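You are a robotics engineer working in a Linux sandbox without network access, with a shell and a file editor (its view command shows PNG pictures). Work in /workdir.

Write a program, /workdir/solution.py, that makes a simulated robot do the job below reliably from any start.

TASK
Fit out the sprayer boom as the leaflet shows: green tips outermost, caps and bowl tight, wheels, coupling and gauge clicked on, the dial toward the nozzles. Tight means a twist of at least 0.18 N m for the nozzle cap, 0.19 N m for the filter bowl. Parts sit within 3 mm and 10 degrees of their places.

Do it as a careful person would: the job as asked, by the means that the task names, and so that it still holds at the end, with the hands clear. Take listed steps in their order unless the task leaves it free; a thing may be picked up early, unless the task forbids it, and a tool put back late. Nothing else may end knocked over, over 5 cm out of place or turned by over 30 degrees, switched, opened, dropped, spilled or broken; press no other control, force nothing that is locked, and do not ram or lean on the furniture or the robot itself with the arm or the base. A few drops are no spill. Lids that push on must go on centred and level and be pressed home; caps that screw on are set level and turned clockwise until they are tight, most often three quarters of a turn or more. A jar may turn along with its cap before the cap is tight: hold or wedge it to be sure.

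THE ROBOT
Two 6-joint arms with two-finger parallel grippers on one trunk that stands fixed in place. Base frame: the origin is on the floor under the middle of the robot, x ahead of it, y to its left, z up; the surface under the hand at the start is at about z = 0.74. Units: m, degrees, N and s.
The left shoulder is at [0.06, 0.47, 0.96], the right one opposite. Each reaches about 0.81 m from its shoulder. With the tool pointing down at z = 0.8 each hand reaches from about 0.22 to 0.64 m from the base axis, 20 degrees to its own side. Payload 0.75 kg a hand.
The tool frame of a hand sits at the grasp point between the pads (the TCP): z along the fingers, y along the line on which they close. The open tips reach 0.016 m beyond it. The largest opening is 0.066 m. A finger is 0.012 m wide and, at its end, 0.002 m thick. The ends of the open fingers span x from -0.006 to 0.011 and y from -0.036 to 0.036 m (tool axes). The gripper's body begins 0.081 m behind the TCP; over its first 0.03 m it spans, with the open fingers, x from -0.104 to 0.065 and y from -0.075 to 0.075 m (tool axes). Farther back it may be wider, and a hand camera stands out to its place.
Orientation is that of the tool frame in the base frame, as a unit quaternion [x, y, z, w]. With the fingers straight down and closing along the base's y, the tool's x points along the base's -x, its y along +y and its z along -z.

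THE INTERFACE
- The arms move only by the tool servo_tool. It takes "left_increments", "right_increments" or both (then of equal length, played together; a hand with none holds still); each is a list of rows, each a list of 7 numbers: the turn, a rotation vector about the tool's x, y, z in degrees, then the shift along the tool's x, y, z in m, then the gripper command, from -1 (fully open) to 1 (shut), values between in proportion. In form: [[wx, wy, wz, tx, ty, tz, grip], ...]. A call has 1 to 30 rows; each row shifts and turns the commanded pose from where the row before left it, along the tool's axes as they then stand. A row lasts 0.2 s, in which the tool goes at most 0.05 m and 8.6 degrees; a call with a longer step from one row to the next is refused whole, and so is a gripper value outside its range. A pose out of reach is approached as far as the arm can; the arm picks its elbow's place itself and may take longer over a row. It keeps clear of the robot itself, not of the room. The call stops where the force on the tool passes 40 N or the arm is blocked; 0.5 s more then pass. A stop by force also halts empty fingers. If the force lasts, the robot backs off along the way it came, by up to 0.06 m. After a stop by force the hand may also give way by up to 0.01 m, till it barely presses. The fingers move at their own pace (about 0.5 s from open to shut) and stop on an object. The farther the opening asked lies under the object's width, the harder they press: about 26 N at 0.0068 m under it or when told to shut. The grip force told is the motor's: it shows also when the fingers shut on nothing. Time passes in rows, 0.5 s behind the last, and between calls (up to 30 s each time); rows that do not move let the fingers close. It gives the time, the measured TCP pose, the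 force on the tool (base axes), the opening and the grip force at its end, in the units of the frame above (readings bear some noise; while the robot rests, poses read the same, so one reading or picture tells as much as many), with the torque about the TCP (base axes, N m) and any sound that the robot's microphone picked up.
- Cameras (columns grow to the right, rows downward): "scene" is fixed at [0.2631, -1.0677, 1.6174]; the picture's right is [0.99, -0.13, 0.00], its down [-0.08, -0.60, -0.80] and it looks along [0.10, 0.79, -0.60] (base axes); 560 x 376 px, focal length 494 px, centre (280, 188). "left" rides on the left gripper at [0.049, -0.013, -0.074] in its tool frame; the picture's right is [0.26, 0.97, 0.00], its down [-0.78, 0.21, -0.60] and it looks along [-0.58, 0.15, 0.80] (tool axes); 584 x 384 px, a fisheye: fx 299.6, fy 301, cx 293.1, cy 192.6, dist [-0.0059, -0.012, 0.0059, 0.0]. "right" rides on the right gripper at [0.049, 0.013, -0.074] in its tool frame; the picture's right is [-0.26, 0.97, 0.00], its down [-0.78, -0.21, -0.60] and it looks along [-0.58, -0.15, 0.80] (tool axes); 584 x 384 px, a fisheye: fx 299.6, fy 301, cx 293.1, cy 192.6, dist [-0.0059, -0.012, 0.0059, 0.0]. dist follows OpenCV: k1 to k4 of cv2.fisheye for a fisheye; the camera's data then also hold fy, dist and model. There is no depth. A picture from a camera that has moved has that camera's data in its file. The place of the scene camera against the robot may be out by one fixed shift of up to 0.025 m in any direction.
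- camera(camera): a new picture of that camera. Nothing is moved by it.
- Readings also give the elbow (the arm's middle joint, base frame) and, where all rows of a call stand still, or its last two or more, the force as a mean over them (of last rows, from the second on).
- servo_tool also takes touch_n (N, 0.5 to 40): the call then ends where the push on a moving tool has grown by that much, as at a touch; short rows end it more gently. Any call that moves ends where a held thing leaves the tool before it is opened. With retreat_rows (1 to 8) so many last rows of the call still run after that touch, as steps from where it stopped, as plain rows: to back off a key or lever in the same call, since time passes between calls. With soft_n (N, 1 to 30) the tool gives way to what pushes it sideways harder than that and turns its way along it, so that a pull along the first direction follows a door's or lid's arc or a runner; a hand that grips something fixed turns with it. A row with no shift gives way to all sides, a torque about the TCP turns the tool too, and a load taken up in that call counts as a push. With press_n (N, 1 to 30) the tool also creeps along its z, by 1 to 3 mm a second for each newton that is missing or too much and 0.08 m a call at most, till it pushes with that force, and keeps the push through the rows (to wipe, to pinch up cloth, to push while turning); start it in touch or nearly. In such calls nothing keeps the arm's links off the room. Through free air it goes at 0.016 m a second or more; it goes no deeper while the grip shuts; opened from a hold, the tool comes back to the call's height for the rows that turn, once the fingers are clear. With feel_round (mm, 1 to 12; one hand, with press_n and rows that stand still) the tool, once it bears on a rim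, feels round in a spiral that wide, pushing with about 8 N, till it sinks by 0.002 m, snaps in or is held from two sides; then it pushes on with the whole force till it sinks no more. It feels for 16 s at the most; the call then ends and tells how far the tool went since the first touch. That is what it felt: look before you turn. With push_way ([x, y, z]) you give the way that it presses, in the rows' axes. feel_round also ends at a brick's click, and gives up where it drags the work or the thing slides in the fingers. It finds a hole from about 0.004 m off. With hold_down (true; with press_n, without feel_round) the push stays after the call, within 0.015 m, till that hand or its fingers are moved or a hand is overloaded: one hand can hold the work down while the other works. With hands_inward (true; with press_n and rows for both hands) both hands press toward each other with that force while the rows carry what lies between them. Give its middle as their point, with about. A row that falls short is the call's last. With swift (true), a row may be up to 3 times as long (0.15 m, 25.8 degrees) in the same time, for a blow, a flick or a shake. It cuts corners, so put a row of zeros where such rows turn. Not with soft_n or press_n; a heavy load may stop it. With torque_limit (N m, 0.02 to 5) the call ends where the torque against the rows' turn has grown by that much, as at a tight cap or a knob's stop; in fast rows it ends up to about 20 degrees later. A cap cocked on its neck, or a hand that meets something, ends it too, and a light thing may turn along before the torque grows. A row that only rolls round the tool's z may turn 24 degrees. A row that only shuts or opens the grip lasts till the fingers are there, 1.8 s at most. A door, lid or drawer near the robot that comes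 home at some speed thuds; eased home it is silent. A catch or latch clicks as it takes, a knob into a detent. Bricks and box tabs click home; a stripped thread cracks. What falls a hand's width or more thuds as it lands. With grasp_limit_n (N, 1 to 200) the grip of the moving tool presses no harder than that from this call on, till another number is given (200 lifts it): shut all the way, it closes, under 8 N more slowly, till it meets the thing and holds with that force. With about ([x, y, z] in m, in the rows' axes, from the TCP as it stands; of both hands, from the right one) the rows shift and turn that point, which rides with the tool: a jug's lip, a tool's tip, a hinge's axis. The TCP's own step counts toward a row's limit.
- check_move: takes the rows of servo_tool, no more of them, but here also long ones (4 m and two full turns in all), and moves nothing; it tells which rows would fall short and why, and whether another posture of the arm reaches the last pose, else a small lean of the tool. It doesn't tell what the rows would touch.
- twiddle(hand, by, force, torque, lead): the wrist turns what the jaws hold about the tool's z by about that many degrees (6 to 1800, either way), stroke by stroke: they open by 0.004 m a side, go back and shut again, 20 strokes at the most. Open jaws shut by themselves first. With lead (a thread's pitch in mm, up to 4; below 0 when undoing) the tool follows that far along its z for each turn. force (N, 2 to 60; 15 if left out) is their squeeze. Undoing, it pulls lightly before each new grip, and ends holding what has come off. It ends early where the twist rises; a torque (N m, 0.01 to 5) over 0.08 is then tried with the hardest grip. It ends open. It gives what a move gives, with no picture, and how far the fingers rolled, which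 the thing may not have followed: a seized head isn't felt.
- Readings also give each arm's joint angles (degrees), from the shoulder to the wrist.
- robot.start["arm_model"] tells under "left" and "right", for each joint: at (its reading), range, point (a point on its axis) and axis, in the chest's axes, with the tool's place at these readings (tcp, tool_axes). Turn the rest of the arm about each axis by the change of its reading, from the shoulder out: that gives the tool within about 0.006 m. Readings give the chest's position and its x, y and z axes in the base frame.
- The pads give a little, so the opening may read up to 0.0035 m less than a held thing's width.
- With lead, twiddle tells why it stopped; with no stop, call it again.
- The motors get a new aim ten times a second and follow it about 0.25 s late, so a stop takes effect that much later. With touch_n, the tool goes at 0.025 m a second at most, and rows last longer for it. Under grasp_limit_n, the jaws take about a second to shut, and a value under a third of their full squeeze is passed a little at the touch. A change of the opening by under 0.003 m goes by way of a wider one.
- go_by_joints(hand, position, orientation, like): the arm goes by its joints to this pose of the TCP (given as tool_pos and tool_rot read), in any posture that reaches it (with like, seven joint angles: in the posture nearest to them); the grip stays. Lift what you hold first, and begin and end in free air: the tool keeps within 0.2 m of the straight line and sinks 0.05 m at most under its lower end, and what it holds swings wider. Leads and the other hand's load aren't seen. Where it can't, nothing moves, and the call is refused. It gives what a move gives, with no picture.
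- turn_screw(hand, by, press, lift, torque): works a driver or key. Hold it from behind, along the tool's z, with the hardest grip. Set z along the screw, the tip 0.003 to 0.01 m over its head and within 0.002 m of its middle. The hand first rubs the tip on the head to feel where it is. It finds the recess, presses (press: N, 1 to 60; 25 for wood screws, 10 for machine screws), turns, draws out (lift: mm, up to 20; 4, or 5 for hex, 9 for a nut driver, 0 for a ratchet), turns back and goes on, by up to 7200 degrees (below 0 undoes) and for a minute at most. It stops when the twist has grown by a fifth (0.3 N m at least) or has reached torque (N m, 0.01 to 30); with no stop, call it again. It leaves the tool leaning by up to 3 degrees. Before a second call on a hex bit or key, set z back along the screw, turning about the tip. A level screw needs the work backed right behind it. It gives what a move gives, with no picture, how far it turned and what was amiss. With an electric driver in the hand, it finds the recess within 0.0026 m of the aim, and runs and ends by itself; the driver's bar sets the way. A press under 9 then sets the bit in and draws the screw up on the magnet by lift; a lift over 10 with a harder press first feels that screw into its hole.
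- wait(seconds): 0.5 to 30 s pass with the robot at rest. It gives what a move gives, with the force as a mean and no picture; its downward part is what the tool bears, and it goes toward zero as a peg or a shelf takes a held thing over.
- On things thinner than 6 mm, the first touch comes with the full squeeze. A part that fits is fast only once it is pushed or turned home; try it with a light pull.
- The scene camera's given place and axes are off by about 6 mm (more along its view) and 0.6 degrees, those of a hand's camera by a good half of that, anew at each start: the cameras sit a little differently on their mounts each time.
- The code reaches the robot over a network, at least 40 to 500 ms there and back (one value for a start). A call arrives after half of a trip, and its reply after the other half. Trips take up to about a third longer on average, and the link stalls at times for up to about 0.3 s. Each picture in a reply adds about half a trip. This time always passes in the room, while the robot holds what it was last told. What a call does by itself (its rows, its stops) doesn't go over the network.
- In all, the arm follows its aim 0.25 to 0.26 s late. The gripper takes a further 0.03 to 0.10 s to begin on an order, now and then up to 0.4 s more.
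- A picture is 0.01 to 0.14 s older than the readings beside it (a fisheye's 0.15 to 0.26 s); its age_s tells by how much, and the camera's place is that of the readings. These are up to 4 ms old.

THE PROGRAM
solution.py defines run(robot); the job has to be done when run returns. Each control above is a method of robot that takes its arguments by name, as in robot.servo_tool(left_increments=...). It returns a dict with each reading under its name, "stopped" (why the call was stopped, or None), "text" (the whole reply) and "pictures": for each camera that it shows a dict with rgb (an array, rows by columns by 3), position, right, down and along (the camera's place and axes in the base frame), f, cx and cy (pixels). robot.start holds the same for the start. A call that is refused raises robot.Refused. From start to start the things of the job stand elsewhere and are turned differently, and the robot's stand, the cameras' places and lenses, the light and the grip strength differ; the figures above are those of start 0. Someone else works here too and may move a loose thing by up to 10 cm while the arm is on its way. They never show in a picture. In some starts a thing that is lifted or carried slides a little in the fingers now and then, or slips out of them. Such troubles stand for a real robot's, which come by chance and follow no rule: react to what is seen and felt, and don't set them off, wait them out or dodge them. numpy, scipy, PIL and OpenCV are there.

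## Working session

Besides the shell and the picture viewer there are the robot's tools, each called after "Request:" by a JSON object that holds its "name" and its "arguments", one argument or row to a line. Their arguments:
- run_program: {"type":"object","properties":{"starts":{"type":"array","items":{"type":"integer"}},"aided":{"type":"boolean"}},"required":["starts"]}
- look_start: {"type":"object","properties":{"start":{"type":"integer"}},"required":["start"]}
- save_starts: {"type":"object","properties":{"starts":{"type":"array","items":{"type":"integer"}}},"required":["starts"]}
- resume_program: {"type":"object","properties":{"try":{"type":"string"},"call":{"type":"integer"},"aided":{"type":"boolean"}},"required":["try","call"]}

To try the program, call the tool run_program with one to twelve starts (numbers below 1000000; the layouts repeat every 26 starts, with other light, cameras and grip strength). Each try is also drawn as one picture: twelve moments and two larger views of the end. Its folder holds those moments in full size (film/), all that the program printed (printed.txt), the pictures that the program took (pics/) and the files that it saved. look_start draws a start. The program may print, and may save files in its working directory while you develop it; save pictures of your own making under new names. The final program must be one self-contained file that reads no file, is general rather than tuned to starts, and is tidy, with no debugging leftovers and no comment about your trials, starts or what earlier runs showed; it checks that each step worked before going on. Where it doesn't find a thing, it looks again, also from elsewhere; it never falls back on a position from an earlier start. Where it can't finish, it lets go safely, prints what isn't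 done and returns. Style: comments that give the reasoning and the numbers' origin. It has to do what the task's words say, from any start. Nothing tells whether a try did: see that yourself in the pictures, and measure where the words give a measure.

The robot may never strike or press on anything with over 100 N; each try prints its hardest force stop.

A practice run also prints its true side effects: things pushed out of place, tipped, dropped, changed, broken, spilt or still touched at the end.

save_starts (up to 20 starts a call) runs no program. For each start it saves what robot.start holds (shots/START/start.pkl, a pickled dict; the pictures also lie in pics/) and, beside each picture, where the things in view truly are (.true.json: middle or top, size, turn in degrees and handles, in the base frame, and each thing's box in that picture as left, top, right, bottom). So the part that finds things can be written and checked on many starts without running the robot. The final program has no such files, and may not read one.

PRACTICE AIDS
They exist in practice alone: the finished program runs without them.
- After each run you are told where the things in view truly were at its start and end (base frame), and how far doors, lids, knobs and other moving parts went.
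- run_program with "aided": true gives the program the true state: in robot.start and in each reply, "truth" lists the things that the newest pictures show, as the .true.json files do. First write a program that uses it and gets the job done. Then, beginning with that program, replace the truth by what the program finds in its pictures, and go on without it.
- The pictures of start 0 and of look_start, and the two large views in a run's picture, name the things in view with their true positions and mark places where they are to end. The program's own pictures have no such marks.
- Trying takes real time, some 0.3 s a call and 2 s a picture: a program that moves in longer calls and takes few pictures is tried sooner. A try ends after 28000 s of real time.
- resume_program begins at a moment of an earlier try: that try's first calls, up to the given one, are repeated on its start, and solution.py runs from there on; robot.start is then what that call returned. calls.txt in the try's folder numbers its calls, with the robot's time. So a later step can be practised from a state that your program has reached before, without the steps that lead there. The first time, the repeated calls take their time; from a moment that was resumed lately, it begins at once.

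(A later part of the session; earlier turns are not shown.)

Request:
{"name": "run_program", "arguments": {
  "starts": [358571,495473,17632,692772,236667,763840,403288,993325,489169,336963,876892,670085]
}}

```text
start 358571: the program ran to its end; ended at 1759 s after 924 calls; force stops 0; side effects: none; picture: runs/021_start358571/film.png
truly, at the start (base frame, m): nozzle strainer middle [0.342, 0.354, 0.754], turned -33.0 degrees; green spray tip middle [0.282, 0.046, 0.751], turned 2.0 degrees; nozzle strainer middle [0.519, 0.465, 0.754], turned -172.0 degrees; red spray tip middle [0.317, 0.418, 0.751], turned -75.0 degrees; nozzle strainer middle [0.61, 0.186, 0.754], turned 44.0 degrees; red spray tip middle [0.632, 0.389, 0.751], turned 151.0 degrees; nozzle strainer middle [0.621, 0.018, 0.754], turned -168.0 degrees; green spray tip middle [0.498, 0.326, 0.748], turned 63.0 degrees; filter screen middle [0.375, -0.412, 0.766], turned -46.0 degrees; nozzle cap middle [0.331, 0.213, 0.749], turned -156.0 degrees; nozzle cap middle [0.357, 0.134, 0.749], turned 136.0 degrees; nozzle cap middle [0.607, 0.322, 0.749], turned -155.0 degrees; nozzle cap middle [0.327, 0.283, 0.749], turned -92.0 degrees; filter bowl middle [0.397, -0.267, 0.77], turned 176.0 degrees; valve wheel middle [0.311, -0.155, 0.75], turned -51.0 degrees; valve wheel middle [0.46, -0.28, 0.75], turned -60.0 degrees
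truly, at the end (base frame, m): green spray tip middle [0.435, 0.17, 0.823], turned -6.0 degrees; red spray tip middle [0.435, -0.03, 0.823], turned 135.0 degrees; red spray tip middle [0.435, 0.07, 0.823], turned 160.0 degrees; green spray tip middle [0.435, -0.131, 0.823], turned 6.0 degrees; nozzle cap middle [0.435, 0.07, 0.813], turned -64.0 degrees; nozzle cap middle [0.435, 0.17, 0.813], turned -59.0 degrees; nozzle cap middle [0.435, -0.03, 0.813], turned -85.0 degrees; nozzle cap middle [0.435, -0.13, 0.813], turned -103.0 degrees; filter bowl middle [0.519, 0.062, 0.819], turned -109.0 degrees; valve wheel middle [0.478, 0.12, 0.809], turned -109.0 degrees; valve wheel middle [0.478, -0.08, 0.809], turned -131.0 degrees; pressure gauge middle [0.519, -0.012, 0.829], turned -92.0 degrees; hose coupling middle [0.519, 0.185, 0.815], turned -29.0 degrees; tip block middle [0.45, 0.345, 0.747], turned -90.0 degrees; gauge block middle [0.535, -0.34, 0.75], turned -90.0 degrees; strainer block middle [0.536, 0.345, 0.748], turned -90.0 degrees
The boom is fitted out.

start 495473: the program ran to its end; ended at 1953 s after 830 calls; force stops 0; side effects: none; picture: runs/021_start495473/film.png
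truly, at the start (base frame, m): nozzle strainer middle [0.383, 0.434, 0.754], turned -110.0 degrees; green spray tip middle [0.285, 0.524, 0.751], turned -53.0 degrees; nozzle strainer middle [0.38, 0.571, 0.754], turned -12.0 degrees; red spray tip middle [0.31, 0.19, 0.751], turned 84.0 degrees; nozzle strainer middle [0.323, 0.395, 0.754], turned 87.0 degrees; red spray tip middle [0.404, 0.266, 0.761], turned -128.0 degrees; nozzle strainer middle [0.566, 0.264, 0.754], turned -3.0 degrees; green spray tip middle [0.308, 0.243, 0.751], turned 149.0 degrees; filter screen middle [0.311, -0.023, 0.766], turned 11.0 degrees; nozzle cap middle [0.327, 0.446, 0.749], turned -69.0 degrees; nozzle cap middle [0.382, 0.624, 0.749], turned -35.0 degrees; nozzle cap middle [0.625, 0.254, 0.749], turned 94.0 degrees; nozzle cap middle [0.606, 0.166, 0.749], turned -50.0 degrees; filter bowl middle [0.326, 0.108, 0.77], turned 38.0 degrees; valve wheel middle [0.599, -0.032, 0.75], turned 168.0 degrees; valve wheel middle [0.389, -0.202, 0.75], turned -151.0 degrees
truly, at the end (base frame, m): green spray tip middle [0.435, -0.029, 0.823], turned 131.0 degrees; green spray tip middle [0.434, 0.27, 0.823], turned 145.0 degrees; nozzle cap middle [0.435, 0.07, 0.813], turned -67.0 degrees; nozzle cap middle [0.435, 0.27, 0.813], turned 100.0 degrees; nozzle cap middle [0.435, -0.03, 0.813], turned 151.0 degrees; filter bowl middle [0.519, 0.162, 0.819], turned 17.0 degrees; valve wheel middle [0.478, 0.02, 0.809], turned -155.0 degrees; pressure gauge middle [0.519, 0.088, 0.829], turned -90.0 degrees; hose coupling middle [0.519, 0.285, 0.815], turned -119.0 degrees; tip block middle [0.45, 0.445, 0.747], turned -90.0 degrees; strainer block middle [0.535, 0.445, 0.748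], turned -90.0 degrees
Setback: the coupling is no longer where it was.
Setback: the coupling is no longer where it was.
The boom is fitted out.

start 17632: the program ran to its end; ended at 2461 s after 1025 calls; force stops 0; side effects: none; picture: runs/021_start17632/film.png
truly, at the start (base frame, m): nozzle strainer middle [0.354, 0.093, 0.754], turned 105.0 degrees; green spray tip middle [0.388, 0.145, 0.751], turned -81.0 degrees; nozzle strainer middle [0.59, 0.162, 0.754], turned -17.0 degrees; red spray tip middle [0.469, -0.005, 0.761], turned 134.0 degrees; nozzle strainer middle [0.598, 0.208, 0.754], turned 113.0 degrees; red spray tip middle [0.549, 0.049, 0.761], turned -23.0 degrees; nozzle strainer middle [0.62, -0.03, 0.754], turned 106.0 degrees; green spray tip middle [0.63, 0.092, 0.751], turned 64.0 degrees; filter screen middle [0.294, -0.316, 0.766], turned 106.0 degrees; nozzle cap middle [0.282, 0.057, 0.749], turned 6.0 degrees; nozzle cap middle [0.423, 0.389, 0.749], turned -153.0 degrees; nozzle cap middle [0.369, 0.311, 0.749], turned 150.0 degrees; nozzle cap middle [0.303, 0.126, 0.749], turned -69.0 degrees; filter bowl middle [0.315, -0.171, 0.77], turned -155.0 degrees; valve wheel middle [0.483, -0.346, 0.75], turned 129.0 degrees; valve wheel middle [0.378, -0.371, 0.75], turned 13.0 degrees
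truly, at the end (base frame, m): nozzle strainer middle [0.435, -0.13, 0.802], turned 31.0 degrees; red spray tip middle [0.469, -0.005, 0.761], turned 134.0 degrees; red spray tip middle [0.435, -0.03, 0.823], turned -165.0 degrees; green spray tip middle [0.435, -0.23, 0.823], turned 6.0 degrees; nozzle cap middle [0.435, 0.07, 0.813], turned 111.0 degrees; nozzle cap middle [0.435, -0.23, 0.813], turned -80.0 degrees; nozzle cap middle [0.435, -0.03, 0.813], turned 79.0 degrees; filter bowl middle [0.519, -0.038, 0.819], turned -100.0 degrees; valve wheel middle [0.478, 0.02, 0.809], turned -157.0 degrees; valve wheel middle [0.478, -0.18, 0.809], turned 1.0 degrees; pressure gauge middle [0.519, -0.112, 0.829], turned -89.0 degrees; hose coupling middle [0.519, 0.085, 0.815], turned 31.0 degrees; gauge block middle [0.535, -0.44, 0.75], turned -90.0 degrees; tip block middle [0.45, 0.245, 0.747], turned -90.0 degrees
Setback: no hand gets at the valve wheel.
Setback: no hand gets at the valve wheel.
Setback: no hand gets at the valve wheel.
Setback: no hand gets at the valve wheel.
Setback: no hand gets at the valve wheel.
Setback: the right hand has met something.
Setback: no red tip is to be seen.
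Setback: no red tip is to be seen.
Setback: no red tip is to be seen.
Setback: the gauge is no longer where it was.
Not done: red tip at -50 mm along the boom; cap at -50 mm along the boom.

start 692772: the program ran to its end; ended at 1693 s after 842 calls; force stops 0; side effects: none; picture: runs/021_start692772/film.png
truly, at the start (base frame, m): nozzle strainer middle [0.314, 0.146, 0.754], turned -139.0 degrees; green spray tip middle [0.402, 0.035, 0.761], turned -51.0 degrees; nozzle strainer middle [0.414, 0.536, 0.754], turned -22.0 degrees; red spray tip middle [0.281, 0.421, 0.751], turned 166.0 degrees; nozzle strainer middle [0.729, 0.316, 0.754], turned -96.0 degrees; red spray tip middle [0.369, 0.47, 0.751], turned 87.0 degrees; nozzle strainer middle [0.657, 0.142, 0.754], turned -173.0 degrees; green spray tip middle [0.366, 0.276, 0.751], turned 64.0 degrees; filter screen middle [0.314, -0.033, 0.766], turned -17.0 degrees; nozzle cap middle [0.38, 0.337, 0.749], turned -142.0 degrees; nozzle cap middle [0.312, 0.059, 0.749], turned 60.0 degrees; nozzle cap middle [0.478, 0.488, 0.749], turned 28.0 degrees; nozzle cap middle [0.308, 0.292, 0.749], turned -8.0 degrees; filter bowl middle [0.354, -0.265, 0.77], turned 26.0 degrees; valve wheel middle [0.657, -0.068, 0.75], turned 2.0 degrees; valve wheel middle [0.479, -0.218, 0.75], turned -119.0 degrees
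truly, at the end (base frame, m): green spray tip middle [0.435, -0.13, 0.823], turned -75.0 degrees; red spray tip middle [0.434, -0.029, 0.823], turned 9.0 degrees; red spray tip middle [0.435, 0.07, 0.823], turned -61.0 degrees; green spray tip middle [0.434, 0.17, 0.823], turned 60.0 degrees; nozzle cap middle [0.435, 0.07, 0.813], turned -40.0 degrees; nozzle cap middle [0.435, 0.17, 0.813], turned 140.0 degrees; nozzle cap middle [0.435, -0.03, 0.813], turned 80.0 degrees; nozzle cap middle [0.435, -0.13, 0.813], turned 90.0 degrees; filter bowl middle [0.519, 0.062, 0.819], turned -3.0 degrees; valve wheel middle [0.478, -0.08, 0.809], turned -72.0 degrees; valve wheel middle [0.478, 0.12, 0.809], turned -111.0 degrees; pressure gauge middle [0.519, -0.012, 0.829], turned -90.0 degrees; hose coupling middle [0.519, 0.186, 0.815], turned 32.0 degrees; tip block middle [0.45, 0.345, 0.747], turned -90.0 degrees; strainer block middle [0.535, 0.345, 0.748], turned -90.0 degrees; gauge block middle [0.535, -0.34, 0.75], turned -90.0 degrees
Setback: the right arm was stopped on its way.
The boom is fitted out.

start 236667: the program ran to its end; ended at 1841 s after 880 calls; force stops 0; side effects: none; picture: runs/021_start236667/film.png
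truly, at the start (base frame, m): nozzle strainer middle [0.302, 0.438, 0.754], turned -33.0 degrees; green spray tip middle [0.375, 0.192, 0.751], turned 144.0 degrees; nozzle strainer middle [0.475, 0.438, 0.754], turned -72.0 degrees; red spray tip middle [0.325, 0.172, 0.751], turned -159.0 degrees; nozzle strainer middle [0.304, 0.011, 0.754], turned 21.0 degrees; nozzle strainer middle [0.313, -0.068, 0.754], turned 95.0 degrees; green spray tip middle [0.705, 0.14, 0.751], turned 26.0 degrees; filter screen middle [0.314, -0.423, 0.766], turned 83.0 degrees; nozzle cap middle [0.357, 0.327, 0.749], turned 141.0 degrees; nozzle cap middle [0.332, 0.257, 0.749], turned 35.0 degrees; nozzle cap middle [0.344, 0.113, 0.749], turned 105.0 degrees; nozzle cap middle [0.616, 0.159, 0.749], turned -6.0 degrees; filter bowl middle [0.341, -0.279, 0.77], turned -127.0 degrees; valve wheel middle [0.315, -0.146, 0.75], turned -179.0 degrees; valve wheel middle [0.384, -0.17, 0.75], turned -18.0 degrees; pressure gauge middle [0.622, -0.188, 0.778], turned -145.0 degrees
truly, at the end (base frame, m): red spray tip middle [0.435, -0.13, 0.823], turned 87.0 degrees; red spray tip middle [0.435, -0.03, 0.823], turned 28.0 degrees; green spray tip middle [0.435, -0.23, 0.823], turned -31.0 degrees; nozzle cap middle [0.435, -0.13, 0.813], turned -39.0 degrees; nozzle cap middle [0.435, 0.07, 0.813], turned 116.0 degrees; nozzle cap middle [0.435, -0.03, 0.813], turned -100.0 degrees; nozzle cap middle [0.435, -0.23, 0.813], turned 105.0 degrees; filter bowl middle [0.519, -0.038, 0.819], turned -67.0 degrees; valve wheel middle [0.478, 0.02, 0.809], turned -143.0 degrees; valve wheel middle [0.478, -0.18, 0.809], turned -22.0 degrees; pressure gauge middle [0.519, -0.112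, 0.829], turned -91.0 degrees; hose coupling middle [0.519, 0.085, 0.815], turned 159.0 degrees; gauge block middle [0.535, -0.44, 0.75], turned -90.0 degrees; tip block middle [0.45, 0.245, 0.747], turned -90.0 degrees
Setback: the strainer is no longer where it was.
The boom is fitted out.

start 763840: the program ran to its end; ended at 2529 s after 1129 calls; force stops 0; side effects: none; picture: runs/021_start763840/film.png
truly, at the start (base frame, m): nozzle strainer middle [0.401, 0.369, 0.754], turned 145.0 degrees; green spray tip middle [0.584, 0.018, 0.748], turned -91.0 degrees; nozzle strainer middle [0.637, 0.019, 0.754], turned 3.0 degrees; red spray tip middle [0.601, 0.185, 0.751], turned 110.0 degrees; nozzle strainer middle [0.352, 0.06, 0.754], turned -157.0 degrees; nozzle strainer middle [0.601, 0.111, 0.754], turned -169.0 degrees; green spray tip middle [0.393, 0.304, 0.751], turned -58.0 degrees; filter screen middle [0.629, -0.243, 0.766], turned -154.0 degrees; nozzle cap middle [0.373, 0.17, 0.749], turned -167.0 degrees; nozzle cap middle [0.639, 0.39, 0.749], turned 178.0 degrees; nozzle cap middle [0.333, -0.028, 0.749], turned -172.0 degrees; nozzle cap middle [0.319, -0.128, 0.749], turned -112.0 degrees; filter bowl middle [0.58, -0.357, 0.77], turned -78.0 degrees; valve wheel middle [0.356, -0.227, 0.75], turned -39.0 degrees; valve wheel middle [0.323, -0.388, 0.75], turned 143.0 degrees; pressure gauge middle [0.628, -0.092, 0.778], turned 160.0 degrees
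truly, at the end (base frame, m): green spray tip middle [0.435, -0.23, 0.823], turned -147.0 degrees; red spray tip middle [0.435, -0.13, 0.823], turned 110.0 degrees; red spray tip middle [0.435, -0.03, 0.823], turned 44.0 degrees; nozzle cap middle [0.435, 0.07, 0.813], turned -42.0 degrees; nozzle cap middle [0.435, -0.23, 0.813], turned 104.0 degrees; nozzle cap middle [0.435, -0.03, 0.813], turned -7.0 degrees; nozzle cap middle [0.435, -0.13, 0.813], turned -100.0 degrees; filter bowl middle [0.519, -0.038, 0.819], turned 29.0 degrees; valve wheel middle [0.478, 0.02, 0.809], turned -96.0 degrees; valve wheel middle [0.478, -0.18, 0.809], turned 24.0 degrees; pressure gauge middle [0.519, -0.112, 0.829], turned -90.0 degrees; hose coupling middle [0.519, 0.085, 0.815], turned -156.0 degrees; gauge block middle [0.535, -0.44, 0.75], turned -90.0 degrees
Setback: the left hand has met something.
Setback: no hand gets at the strainer.
Setback: the green tip does not stay as it is set down.
Setback: the pictures disagree on how the green tip rests.
Setback: the pictures disagree on how the green tip rests.
The boom is fitted out.

start 403288: the program ran to its end; ended at 1652 s after 801 calls; force stops 0; side effects: none; picture: runs/021_start403288/film.png
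truly, at the start (base frame, m): nozzle strainer middle [0.314, 0.146, 0.754], turned -139.0 degrees; green spray tip middle [0.402, 0.034, 0.761], turned -51.0 degrees; nozzle strainer middle [0.414, 0.536, 0.754], turned -22.0 degrees; red spray tip middle [0.281, 0.421, 0.751], turned 166.0 degrees; nozzle strainer middle [0.729, 0.316, 0.754], turned -96.0 degrees; red spray tip middle [0.369, 0.47, 0.751], turned 87.0 degrees; nozzle strainer middle [0.657, 0.142, 0.754], turned -173.0 degrees; green spray tip middle [0.366, 0.276, 0.751], turned 64.0 degrees; filter screen middle [0.314, -0.033, 0.766], turned -17.0 degrees; nozzle cap middle [0.38, 0.337, 0.749], turned -142.0 degrees; nozzle cap middle [0.312, 0.059, 0.749], turned 60.0 degrees; nozzle cap middle [0.478, 0.488, 0.749], turned 27.0 degrees; nozzle cap middle [0.308, 0.292, 0.749], turned -8.0 degrees; filter bowl middle [0.354, -0.265, 0.77], turned 26.0 degrees; valve wheel middle [0.657, -0.068, 0.75], turned 2.0 degrees; valve wheel middle [0.479, -0.218, 0.75], turned -119.0 degrees
truly, at the end (base frame, m): green spray tip middle [0.435, -0.13, 0.823], turned -71.0 degrees; red spray tip middle [0.435, -0.03, 0.823], turned 11.0 degrees; nozzle cap middle [0.435, 0.07, 0.813], turned -52.0 degrees; nozzle cap middle [0.435, -0.03, 0.813], turned -118.0 degrees; nozzle cap middle [0.435, 0.17, 0.813], turned 56.0 degrees; nozzle cap middle [0.435, -0.13, 0.813], turned 90.0 degrees; filter bowl middle [0.519, 0.062, 0.819], turned -3.0 degrees; valve wheel middle [0.478, -0.08, 0.809], turned 83.0 degrees; valve wheel middle [0.478, 0.12, 0.809], turned -48.0 degrees; pressure gauge middle [0.519, -0.012, 0.829], turned -90.0 degrees; hose coupling middle [0.519, 0.185, 0.815], turned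 -79.0 degrees; tip block middle [0.45, 0.345, 0.747], turned -90.0 degrees; gauge block middle [0.535, -0.34, 0.75], turned -90.0 degrees; strainer block middle [0.535, 0.345, 0.748], turned -90.0 degrees
The boom is fitted out.

start 993325: the program ran to its end; ended at 2012 s after 891 calls; force stops 0; side effects: none; picture: runs/021_start993325/film.png
truly, at the start (base frame, m): nozzle strainer middle [0.353, 0.285, 0.754], turned -62.0 degrees; green spray tip middle [0.414, 0.268, 0.751], turned -142.0 degrees; nozzle strainer middle [0.307, 0.277, 0.754], turned 47.0 degrees; red spray tip middle [0.305, 0.06, 0.751], turned 63.0 degrees; nozzle strainer middle [0.624, 0.155, 0.754], turned -36.0 degrees; red spray tip middle [0.359, 0.232, 0.751], turned 155.0 degrees; nozzle strainer middle [0.379, 0.11, 0.754], turned 140.0 degrees; green spray tip middle [0.643, 0.481, 0.751], turned 38.0 degrees; filter screen middle [0.295, -0.265, 0.766], turned -159.0 degrees; nozzle cap middle [0.743, 0.308, 0.749], turned 21.0 degrees; nozzle cap middle [0.61, 0.269, 0.749], turned -43.0 degrees; nozzle cap middle [0.339, 0.172, 0.749], turned 142.0 degrees; nozzle cap middle [0.32, 0.405, 0.749], turned 50.0 degrees; filter bowl middle [0.304, -0.058, 0.77], turned -42.0 degrees; valve wheel middle [0.378, 0.003, 0.75], turned -59.0 degrees; valve wheel middle [0.33, -0.173, 0.75], turned 152.0 degrees
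truly, at the end (base frame, m): green spray tip middle [0.436, -0.13, 0.823], turned -151.0 degrees; red spray tip middle [0.435, 0.071, 0.823], turned 26.0 degrees; red spray tip middle [0.435, -0.029, 0.823], turned 81.0 degrees; green spray tip middle [0.435, 0.17, 0.823], turned 2.0 degrees; nozzle cap middle [0.435, -0.13, 0.813], turned -138.0 degrees; nozzle cap middle [0.435, 0.07, 0.813], turned 67.0 degrees; nozzle cap middle [0.435, 0.17, 0.813], turned -113.0 degrees; nozzle cap middle [0.435, -0.03, 0.813], turned -84.0 degrees; filter bowl middle [0.519, 0.062, 0.819], turned -37.0 degrees; valve wheel middle [0.478, 0.12, 0.809], turned -60.0 degrees; valve wheel middle [0.478, -0.08, 0.809], turned 109.0 degrees; pressure gauge middle [0.519, -0.012, 0.829], turned -91.0 degrees; hose coupling middle [0.519, 0.185, 0.815], turned -19.0 degrees; tip block middle [0.45, 0.345, 0.747], turned -90.0 degrees; gauge block middle [0.535, -0.34, 0.75], turned -90.0 degrees; strainer block middle [0.535, 0.345, 0.748], turned -90.0 degrees
Setback: the strainer is no longer where it was.
Setback: the cap is no longer where it was.
The boom is fitted out.

start 489169: the program ran to its end; ended at 2406 s after 1026 calls; force stops 0; side effects: none; picture: runs/021_start489169/film.png
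truly, at the start (base frame, m): nozzle strainer middle [0.342, 0.354, 0.754], turned -33.0 degrees; green spray tip middle [0.282, 0.046, 0.751], turned 2.0 degrees; nozzle strainer middle [0.519, 0.465, 0.754], turned -172.0 degrees; red spray tip middle [0.317, 0.418, 0.751], turned -75.0 degrees; nozzle strainer middle [0.61, 0.186, 0.754], turned 44.0 degrees; red spray tip middle [0.632, 0.389, 0.751], turned 151.0 degrees; nozzle strainer middle [0.621, 0.018, 0.754], turned -168.0 degrees; green spray tip middle [0.498, 0.326, 0.748], turned 63.0 degrees; filter screen middle [0.375, -0.412, 0.766], turned -46.0 degrees; nozzle cap middle [0.331, 0.213, 0.749], turned -156.0 degrees; nozzle cap middle [0.357, 0.134, 0.749], turned 136.0 degrees; nozzle cap middle [0.607, 0.322, 0.749], turned -155.0 degrees; nozzle cap middle [0.327, 0.283, 0.749], turned -92.0 degrees; filter bowl middle [0.397, -0.267, 0.77], turned 176.0 degrees; valve wheel middle [0.311, -0.155, 0.75], turned -51.0 degrees; valve wheel middle [0.46, -0.28, 0.75], turned -60.0 degrees
truly, at the end (base frame, m): green spray tip middle [0.435, 0.17, 0.823], turned -10.0 degrees; red spray tip middle [0.435, -0.03, 0.823], turned 138.0 degrees; green spray tip middle [0.435, -0.13, 0.823], turned 101.0 degrees; nozzle cap middle [0.435, -0.13, 0.813], turned -131.0 degrees; nozzle cap middle [0.435, 0.07, 0.813], turned -78.0 degrees; nozzle cap middle [0.435, -0.03, 0.813], turned -103.0 degrees; nozzle cap middle [0.435, 0.17, 0.813], turned -55.0 degrees; filter bowl middle [0.519, 0.062, 0.819], turned -111.0 degrees; valve wheel middle [0.478, 0.12, 0.809], turned 48.0 degrees; valve wheel middle [0.478, -0.08, 0.809], turned -144.0 degrees; pressure gauge middle [0.519, -0.012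, 0.829], turned -90.0 degrees; hose coupling middle [0.519, 0.185, 0.815], turned -34.0 degrees; tip block middle [0.45, 0.345, 0.747], turned -90.0 degrees; strainer block middle [0.535, 0.345, 0.748], turned -90.0 degrees; gauge block middle [0.535, -0.34, 0.75], turned -90.0 degrees
Setback: the strainer is no longer where it was.
Setback: the left hand has met something.
Setback: the left hand has met something.
Setback: the gauge is no longer where it was.
The boom is fitted out.

start 336963: the program ran to its end; ended at 1541 s after 814 calls; force stops 0; side effects: none; picture: runs/021_start336963/film.png
truly, at the start (base frame, m): nozzle strainer middle [0.29, -0.057, 0.754], turned 45.0 degrees; green spray tip middle [0.402, -0.02, 0.761], turned 106.0 degrees; nozzle strainer middle [0.618, 0.086, 0.754], turned 8.0 degrees; red spray tip middle [0.652, -0.136, 0.751], turned -75.0 degrees; nozzle strainer middle [0.345, 0.114, 0.754], turned 107.0 degrees; red spray tip middle [0.398, 0.245, 0.751], turned 80.0 degrees; nozzle strainer middle [0.372, -0.11, 0.754], turned -74.0 degrees; green spray tip middle [0.282, 0.176, 0.751], turned 18.0 degrees; filter screen middle [0.603, -0.388, 0.766], turned -69.0 degrees; nozzle cap middle [0.362, 0.325, 0.749], turned -60.0 degrees; nozzle cap middle [0.303, -0.114, 0.749], turned 63.0 degrees; nozzle cap middle [0.62, 0.014, 0.749], turned 139.0 degrees; nozzle cap middle [0.593, -0.119, 0.749], turned 27.0 degrees; filter bowl middle [0.454, -0.631, 0.77], turned 6.0 degrees; valve wheel middle [0.43, -0.53, 0.75], turned -61.0 degrees; valve wheel middle [0.374, -0.241, 0.75], turned 66.0 degrees
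truly, at the end (base frame, m): green spray tip middle [0.435, -0.03, 0.823], turned 132.0 degrees; red spray tip middle [0.435, -0.13, 0.823], turned 11.0 degrees; red spray tip middle [0.435, -0.23, 0.823], turned 78.0 degrees; filter screen middle [0.519, -0.138, 0.814], turned -142.0 degrees; nozzle cap middle [0.435, -0.23, 0.813], turned 91.0 degrees; nozzle cap middle [0.435, -0.03, 0.813], turned -86.0 degrees; nozzle cap middle [0.435, -0.33, 0.813], turned -88.0 degrees; nozzle cap middle [0.435, -0.13, 0.813], turned -129.0 degrees; filter bowl middle [0.519, -0.138, 0.819], turned 160.0 degrees; valve wheel middle [0.478, -0.08, 0.809], turned -59.0 degrees; valve wheel middle [0.478, -0.28, 0.809], turned 60.0 degrees; pressure gauge middle [0.519, -0.212, 0.829], turned -90.0 degrees; hose coupling middle [0.519, -0.015, 0.815], turned -115.0 degrees; gauge block middle [0.535, -0.54, 0.75], turned -90.0 degrees
The boom is fitted out.

start 876892: the program ran to its end; ended at 1691 s after 891 calls; force stops 0; side effects: none; picture: runs/021_start876892/film.png
truly, at the start (base frame, m): nozzle strainer middle [0.661, 0.155, 0.754], turned 93.0 degrees; green spray tip middle [0.6, 0.148, 0.751], turned -61.0 degrees; nozzle strainer middle [0.32, 0.135, 0.754], turned -90.0 degrees; red spray tip middle [0.472, -0.005, 0.761], turned -25.0 degrees; nozzle strainer middle [0.339, 0.215, 0.754], turned 178.0 degrees; red spray tip middle [0.538, 0.423, 0.751], turned 93.0 degrees; nozzle strainer middle [0.56, 0.08, 0.754], turned 21.0 degrees; green spray tip middle [0.39, 0.224, 0.751], turned -22.0 degrees; filter screen middle [0.337, -0.446, 0.766], turned 164.0 degrees; nozzle cap middle [0.489, 0.384, 0.749], turned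 -63.0 degrees; nozzle cap middle [0.371, 0.306, 0.749], turned -159.0 degrees; nozzle cap middle [0.319, 0.054, 0.749], turned -180.0 degrees; nozzle cap middle [0.339, -0.157, 0.749], turned 66.0 degrees; filter bowl middle [0.444, -0.387, 0.77], turned -1.0 degrees; valve wheel middle [0.607, -0.056, 0.75], turned 109.0 degrees; valve wheel middle [0.616, -0.183, 0.75], turned -84.0 degrees
truly, at the end (base frame, m): green spray tip middle [0.435, -0.23, 0.823], turned -94.0 degrees; red spray tip middle [0.435, -0.03, 0.823], turned -147.0 degrees; red spray tip middle [0.435, -0.13, 0.823], turned -27.0 degrees; nozzle cap middle [0.435, 0.07, 0.813], turned 31.0 degrees; nozzle cap middle [0.435, -0.23, 0.813], turned -76.0 degrees; nozzle cap middle [0.435, -0.13, 0.813], turned 34.0 degrees; nozzle cap middle [0.435, -0.03, 0.813], turned 173.0 degrees; filter bowl middle [0.519, -0.038, 0.819], turned 108.0 degrees; valve wheel middle [0.478, -0.18, 0.809], turned -12.0 degrees; valve wheel middle [0.478, 0.02, 0.809], turned -61.0 degrees; pressure gauge middle [0.519, -0.112, 0.829], turned -90.0 degrees; hose coupling middle [0.519, 0.085, 0.815], turned -10.0 degrees; gauge block middle [0.535, -0.44, 0.75], turned -90.0 degrees; tip block middle [0.45, 0.245, 0.747], turned -90.0 degrees
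Setback: the red tip is no longer where it was.
The boom is fitted out.

start 670085: the program ran to its end; ended at 1874 s after 881 calls; force stops 0; side effects: none; picture: runs/021_start670085/film.png
truly, at the start (base frame, m): nozzle strainer middle [0.654, 0.452, 0.754], turned 138.0 degrees; green spray tip middle [0.289, 0.503, 0.751], turned -103.0 degrees; nozzle strainer middle [0.373, 0.431, 0.754], turned 145.0 degrees; red spray tip middle [0.372, 0.491, 0.751], turned 0.0 degrees; nozzle strainer middle [0.498, 0.273, 0.754], turned -31.0 degrees; red spray tip middle [0.473, -0.007, 0.761], turned 75.0 degrees; nozzle strainer middle [0.629, 0.142, 0.754], turned -152.0 degrees; green spray tip middle [0.386, 0.325, 0.751], turned -63.0 degrees; filter screen middle [0.334, -0.039, 0.766], turned -34.0 degrees; nozzle cap middle [0.332, 0.326, 0.749], turned 103.0 degrees; nozzle cap middle [0.331, 0.088, 0.749], turned 168.0 degrees; nozzle cap middle [0.313, 0.225, 0.749], turned 13.0 degrees; nozzle cap middle [0.619, 0.243, 0.749], turned 179.0 degrees; filter bowl middle [0.627, -0.218, 0.77], turned -106.0 degrees; valve wheel middle [0.448, -0.196, 0.75], turned 169.0 degrees; valve wheel middle [0.294, -0.152, 0.75], turned 55.0 degrees
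truly, at the end (base frame, m): green spray tip middle [0.435, -0.08, 0.823], turned 147.0 degrees; nozzle cap middle [0.435, 0.22, 0.813], turned 127.0 degrees; nozzle cap middle [0.435, 0.02, 0.813], turned -111.0 degrees; nozzle cap middle [0.435, 0.12, 0.813], turned -121.0 degrees; nozzle cap middle [0.435, -0.08, 0.813], turned 104.0 degrees; filter bowl middle [0.519, 0.112, 0.819], turned -137.0 degrees; valve wheel middle [0.478, -0.03, 0.809], turned 96.0 degrees; valve wheel middle [0.478, 0.17, 0.809], turned 120.0 degrees; pressure gauge middle [0.519, 0.038, 0.829], turned -90.0 degrees; hose coupling middle [0.519, 0.235, 0.815], turned -15.0 degrees; tip block middle [0.45, 0.395, 0.747], turned -90.0 degrees; strainer block middle [0.535, 0.395, 0.748], turned -90.0 degrees
The boom is fitted out.
```

```bash
cd /workdir && ls && ls src && md5sum solution.py && wc -l src/*
```

```text
__pycache__
a1.py
a2.py
a3.py
a4.py
a5.py
a6.py
a7.py
a8.py
b1.py
b10.py
b11.py
b12.py
b13.py
b14.py
b15.py
b16.py
b17.py
b18.py
b19.py
b2.py
b20.py
b3.py
b4.py
b5.py
b6.py
b7.py
b8.py
b9.py
bak
boomfit.pkl
build.sh
c1.py
c10.py
c11.py
c2.py
c3.py
c4.py
c5.py
c6.py
c7.py
c8.py
c9.py
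d1.py
d10.py
d11.py
d2.py
d3.py
d4.py
d5.py
d6.py
d7.py
d8.py
d9.py
dims.py
e1.py
e10.py
e11.py
e2.py
e3.py
e4.py
e5.py
e6.py
e7.py
e8.py
e9.py
ed1.py
ed10.py
ed11.py
ed12.py
ed13.py
ed14.py
ed15.py
ed16.py
ed2.py
ed3.py
ed4.py
ed5.py
ed6.py
ed7.py
ed8.py
ed9.py
edit.py
exp
held_6.pkl
held_9.pkl
kin.py
last.png
last.py
lib.py
lint.py
mont.py
note.txt
nt.sh
o1.txt
o2.txt
pdims.py
pics
r1.pkl
r2.pkl
rng.sh
runs
shots
solution.py
src
start0
story.sh
t1.pkl
t2.pkl
up.py
v
10_geometry.py
20_models.py
25_parts.py
30_vision.py
40_arm.py
50_boom.py
60_bench.py
70_plan.py
75_crew.py
80_job.py
7943eeca929947dd20738e2766db13b6  solution.py
   238 src/10_geometry.py
    80 src/20_models.py
    81 src/25_parts.py
   164 src/30_vision.py
   256 src/40_arm.py
    98 src/50_boom.py
   286 src/60_bench.py
   358 src/70_plan.py
   189 src/75_crew.py
   574 src/80_job.py
  2324 total
```

```bash
cd /workdir && ls -d runs/* 2>/dev/null | tail -5; find . -maxdepth 3 -type d -name '*17632*'
```

```text
runs/021_start670085
runs/021_start692772
runs/021_start763840
runs/021_start876892
runs/021_start993325
./runs/021_start17632
```

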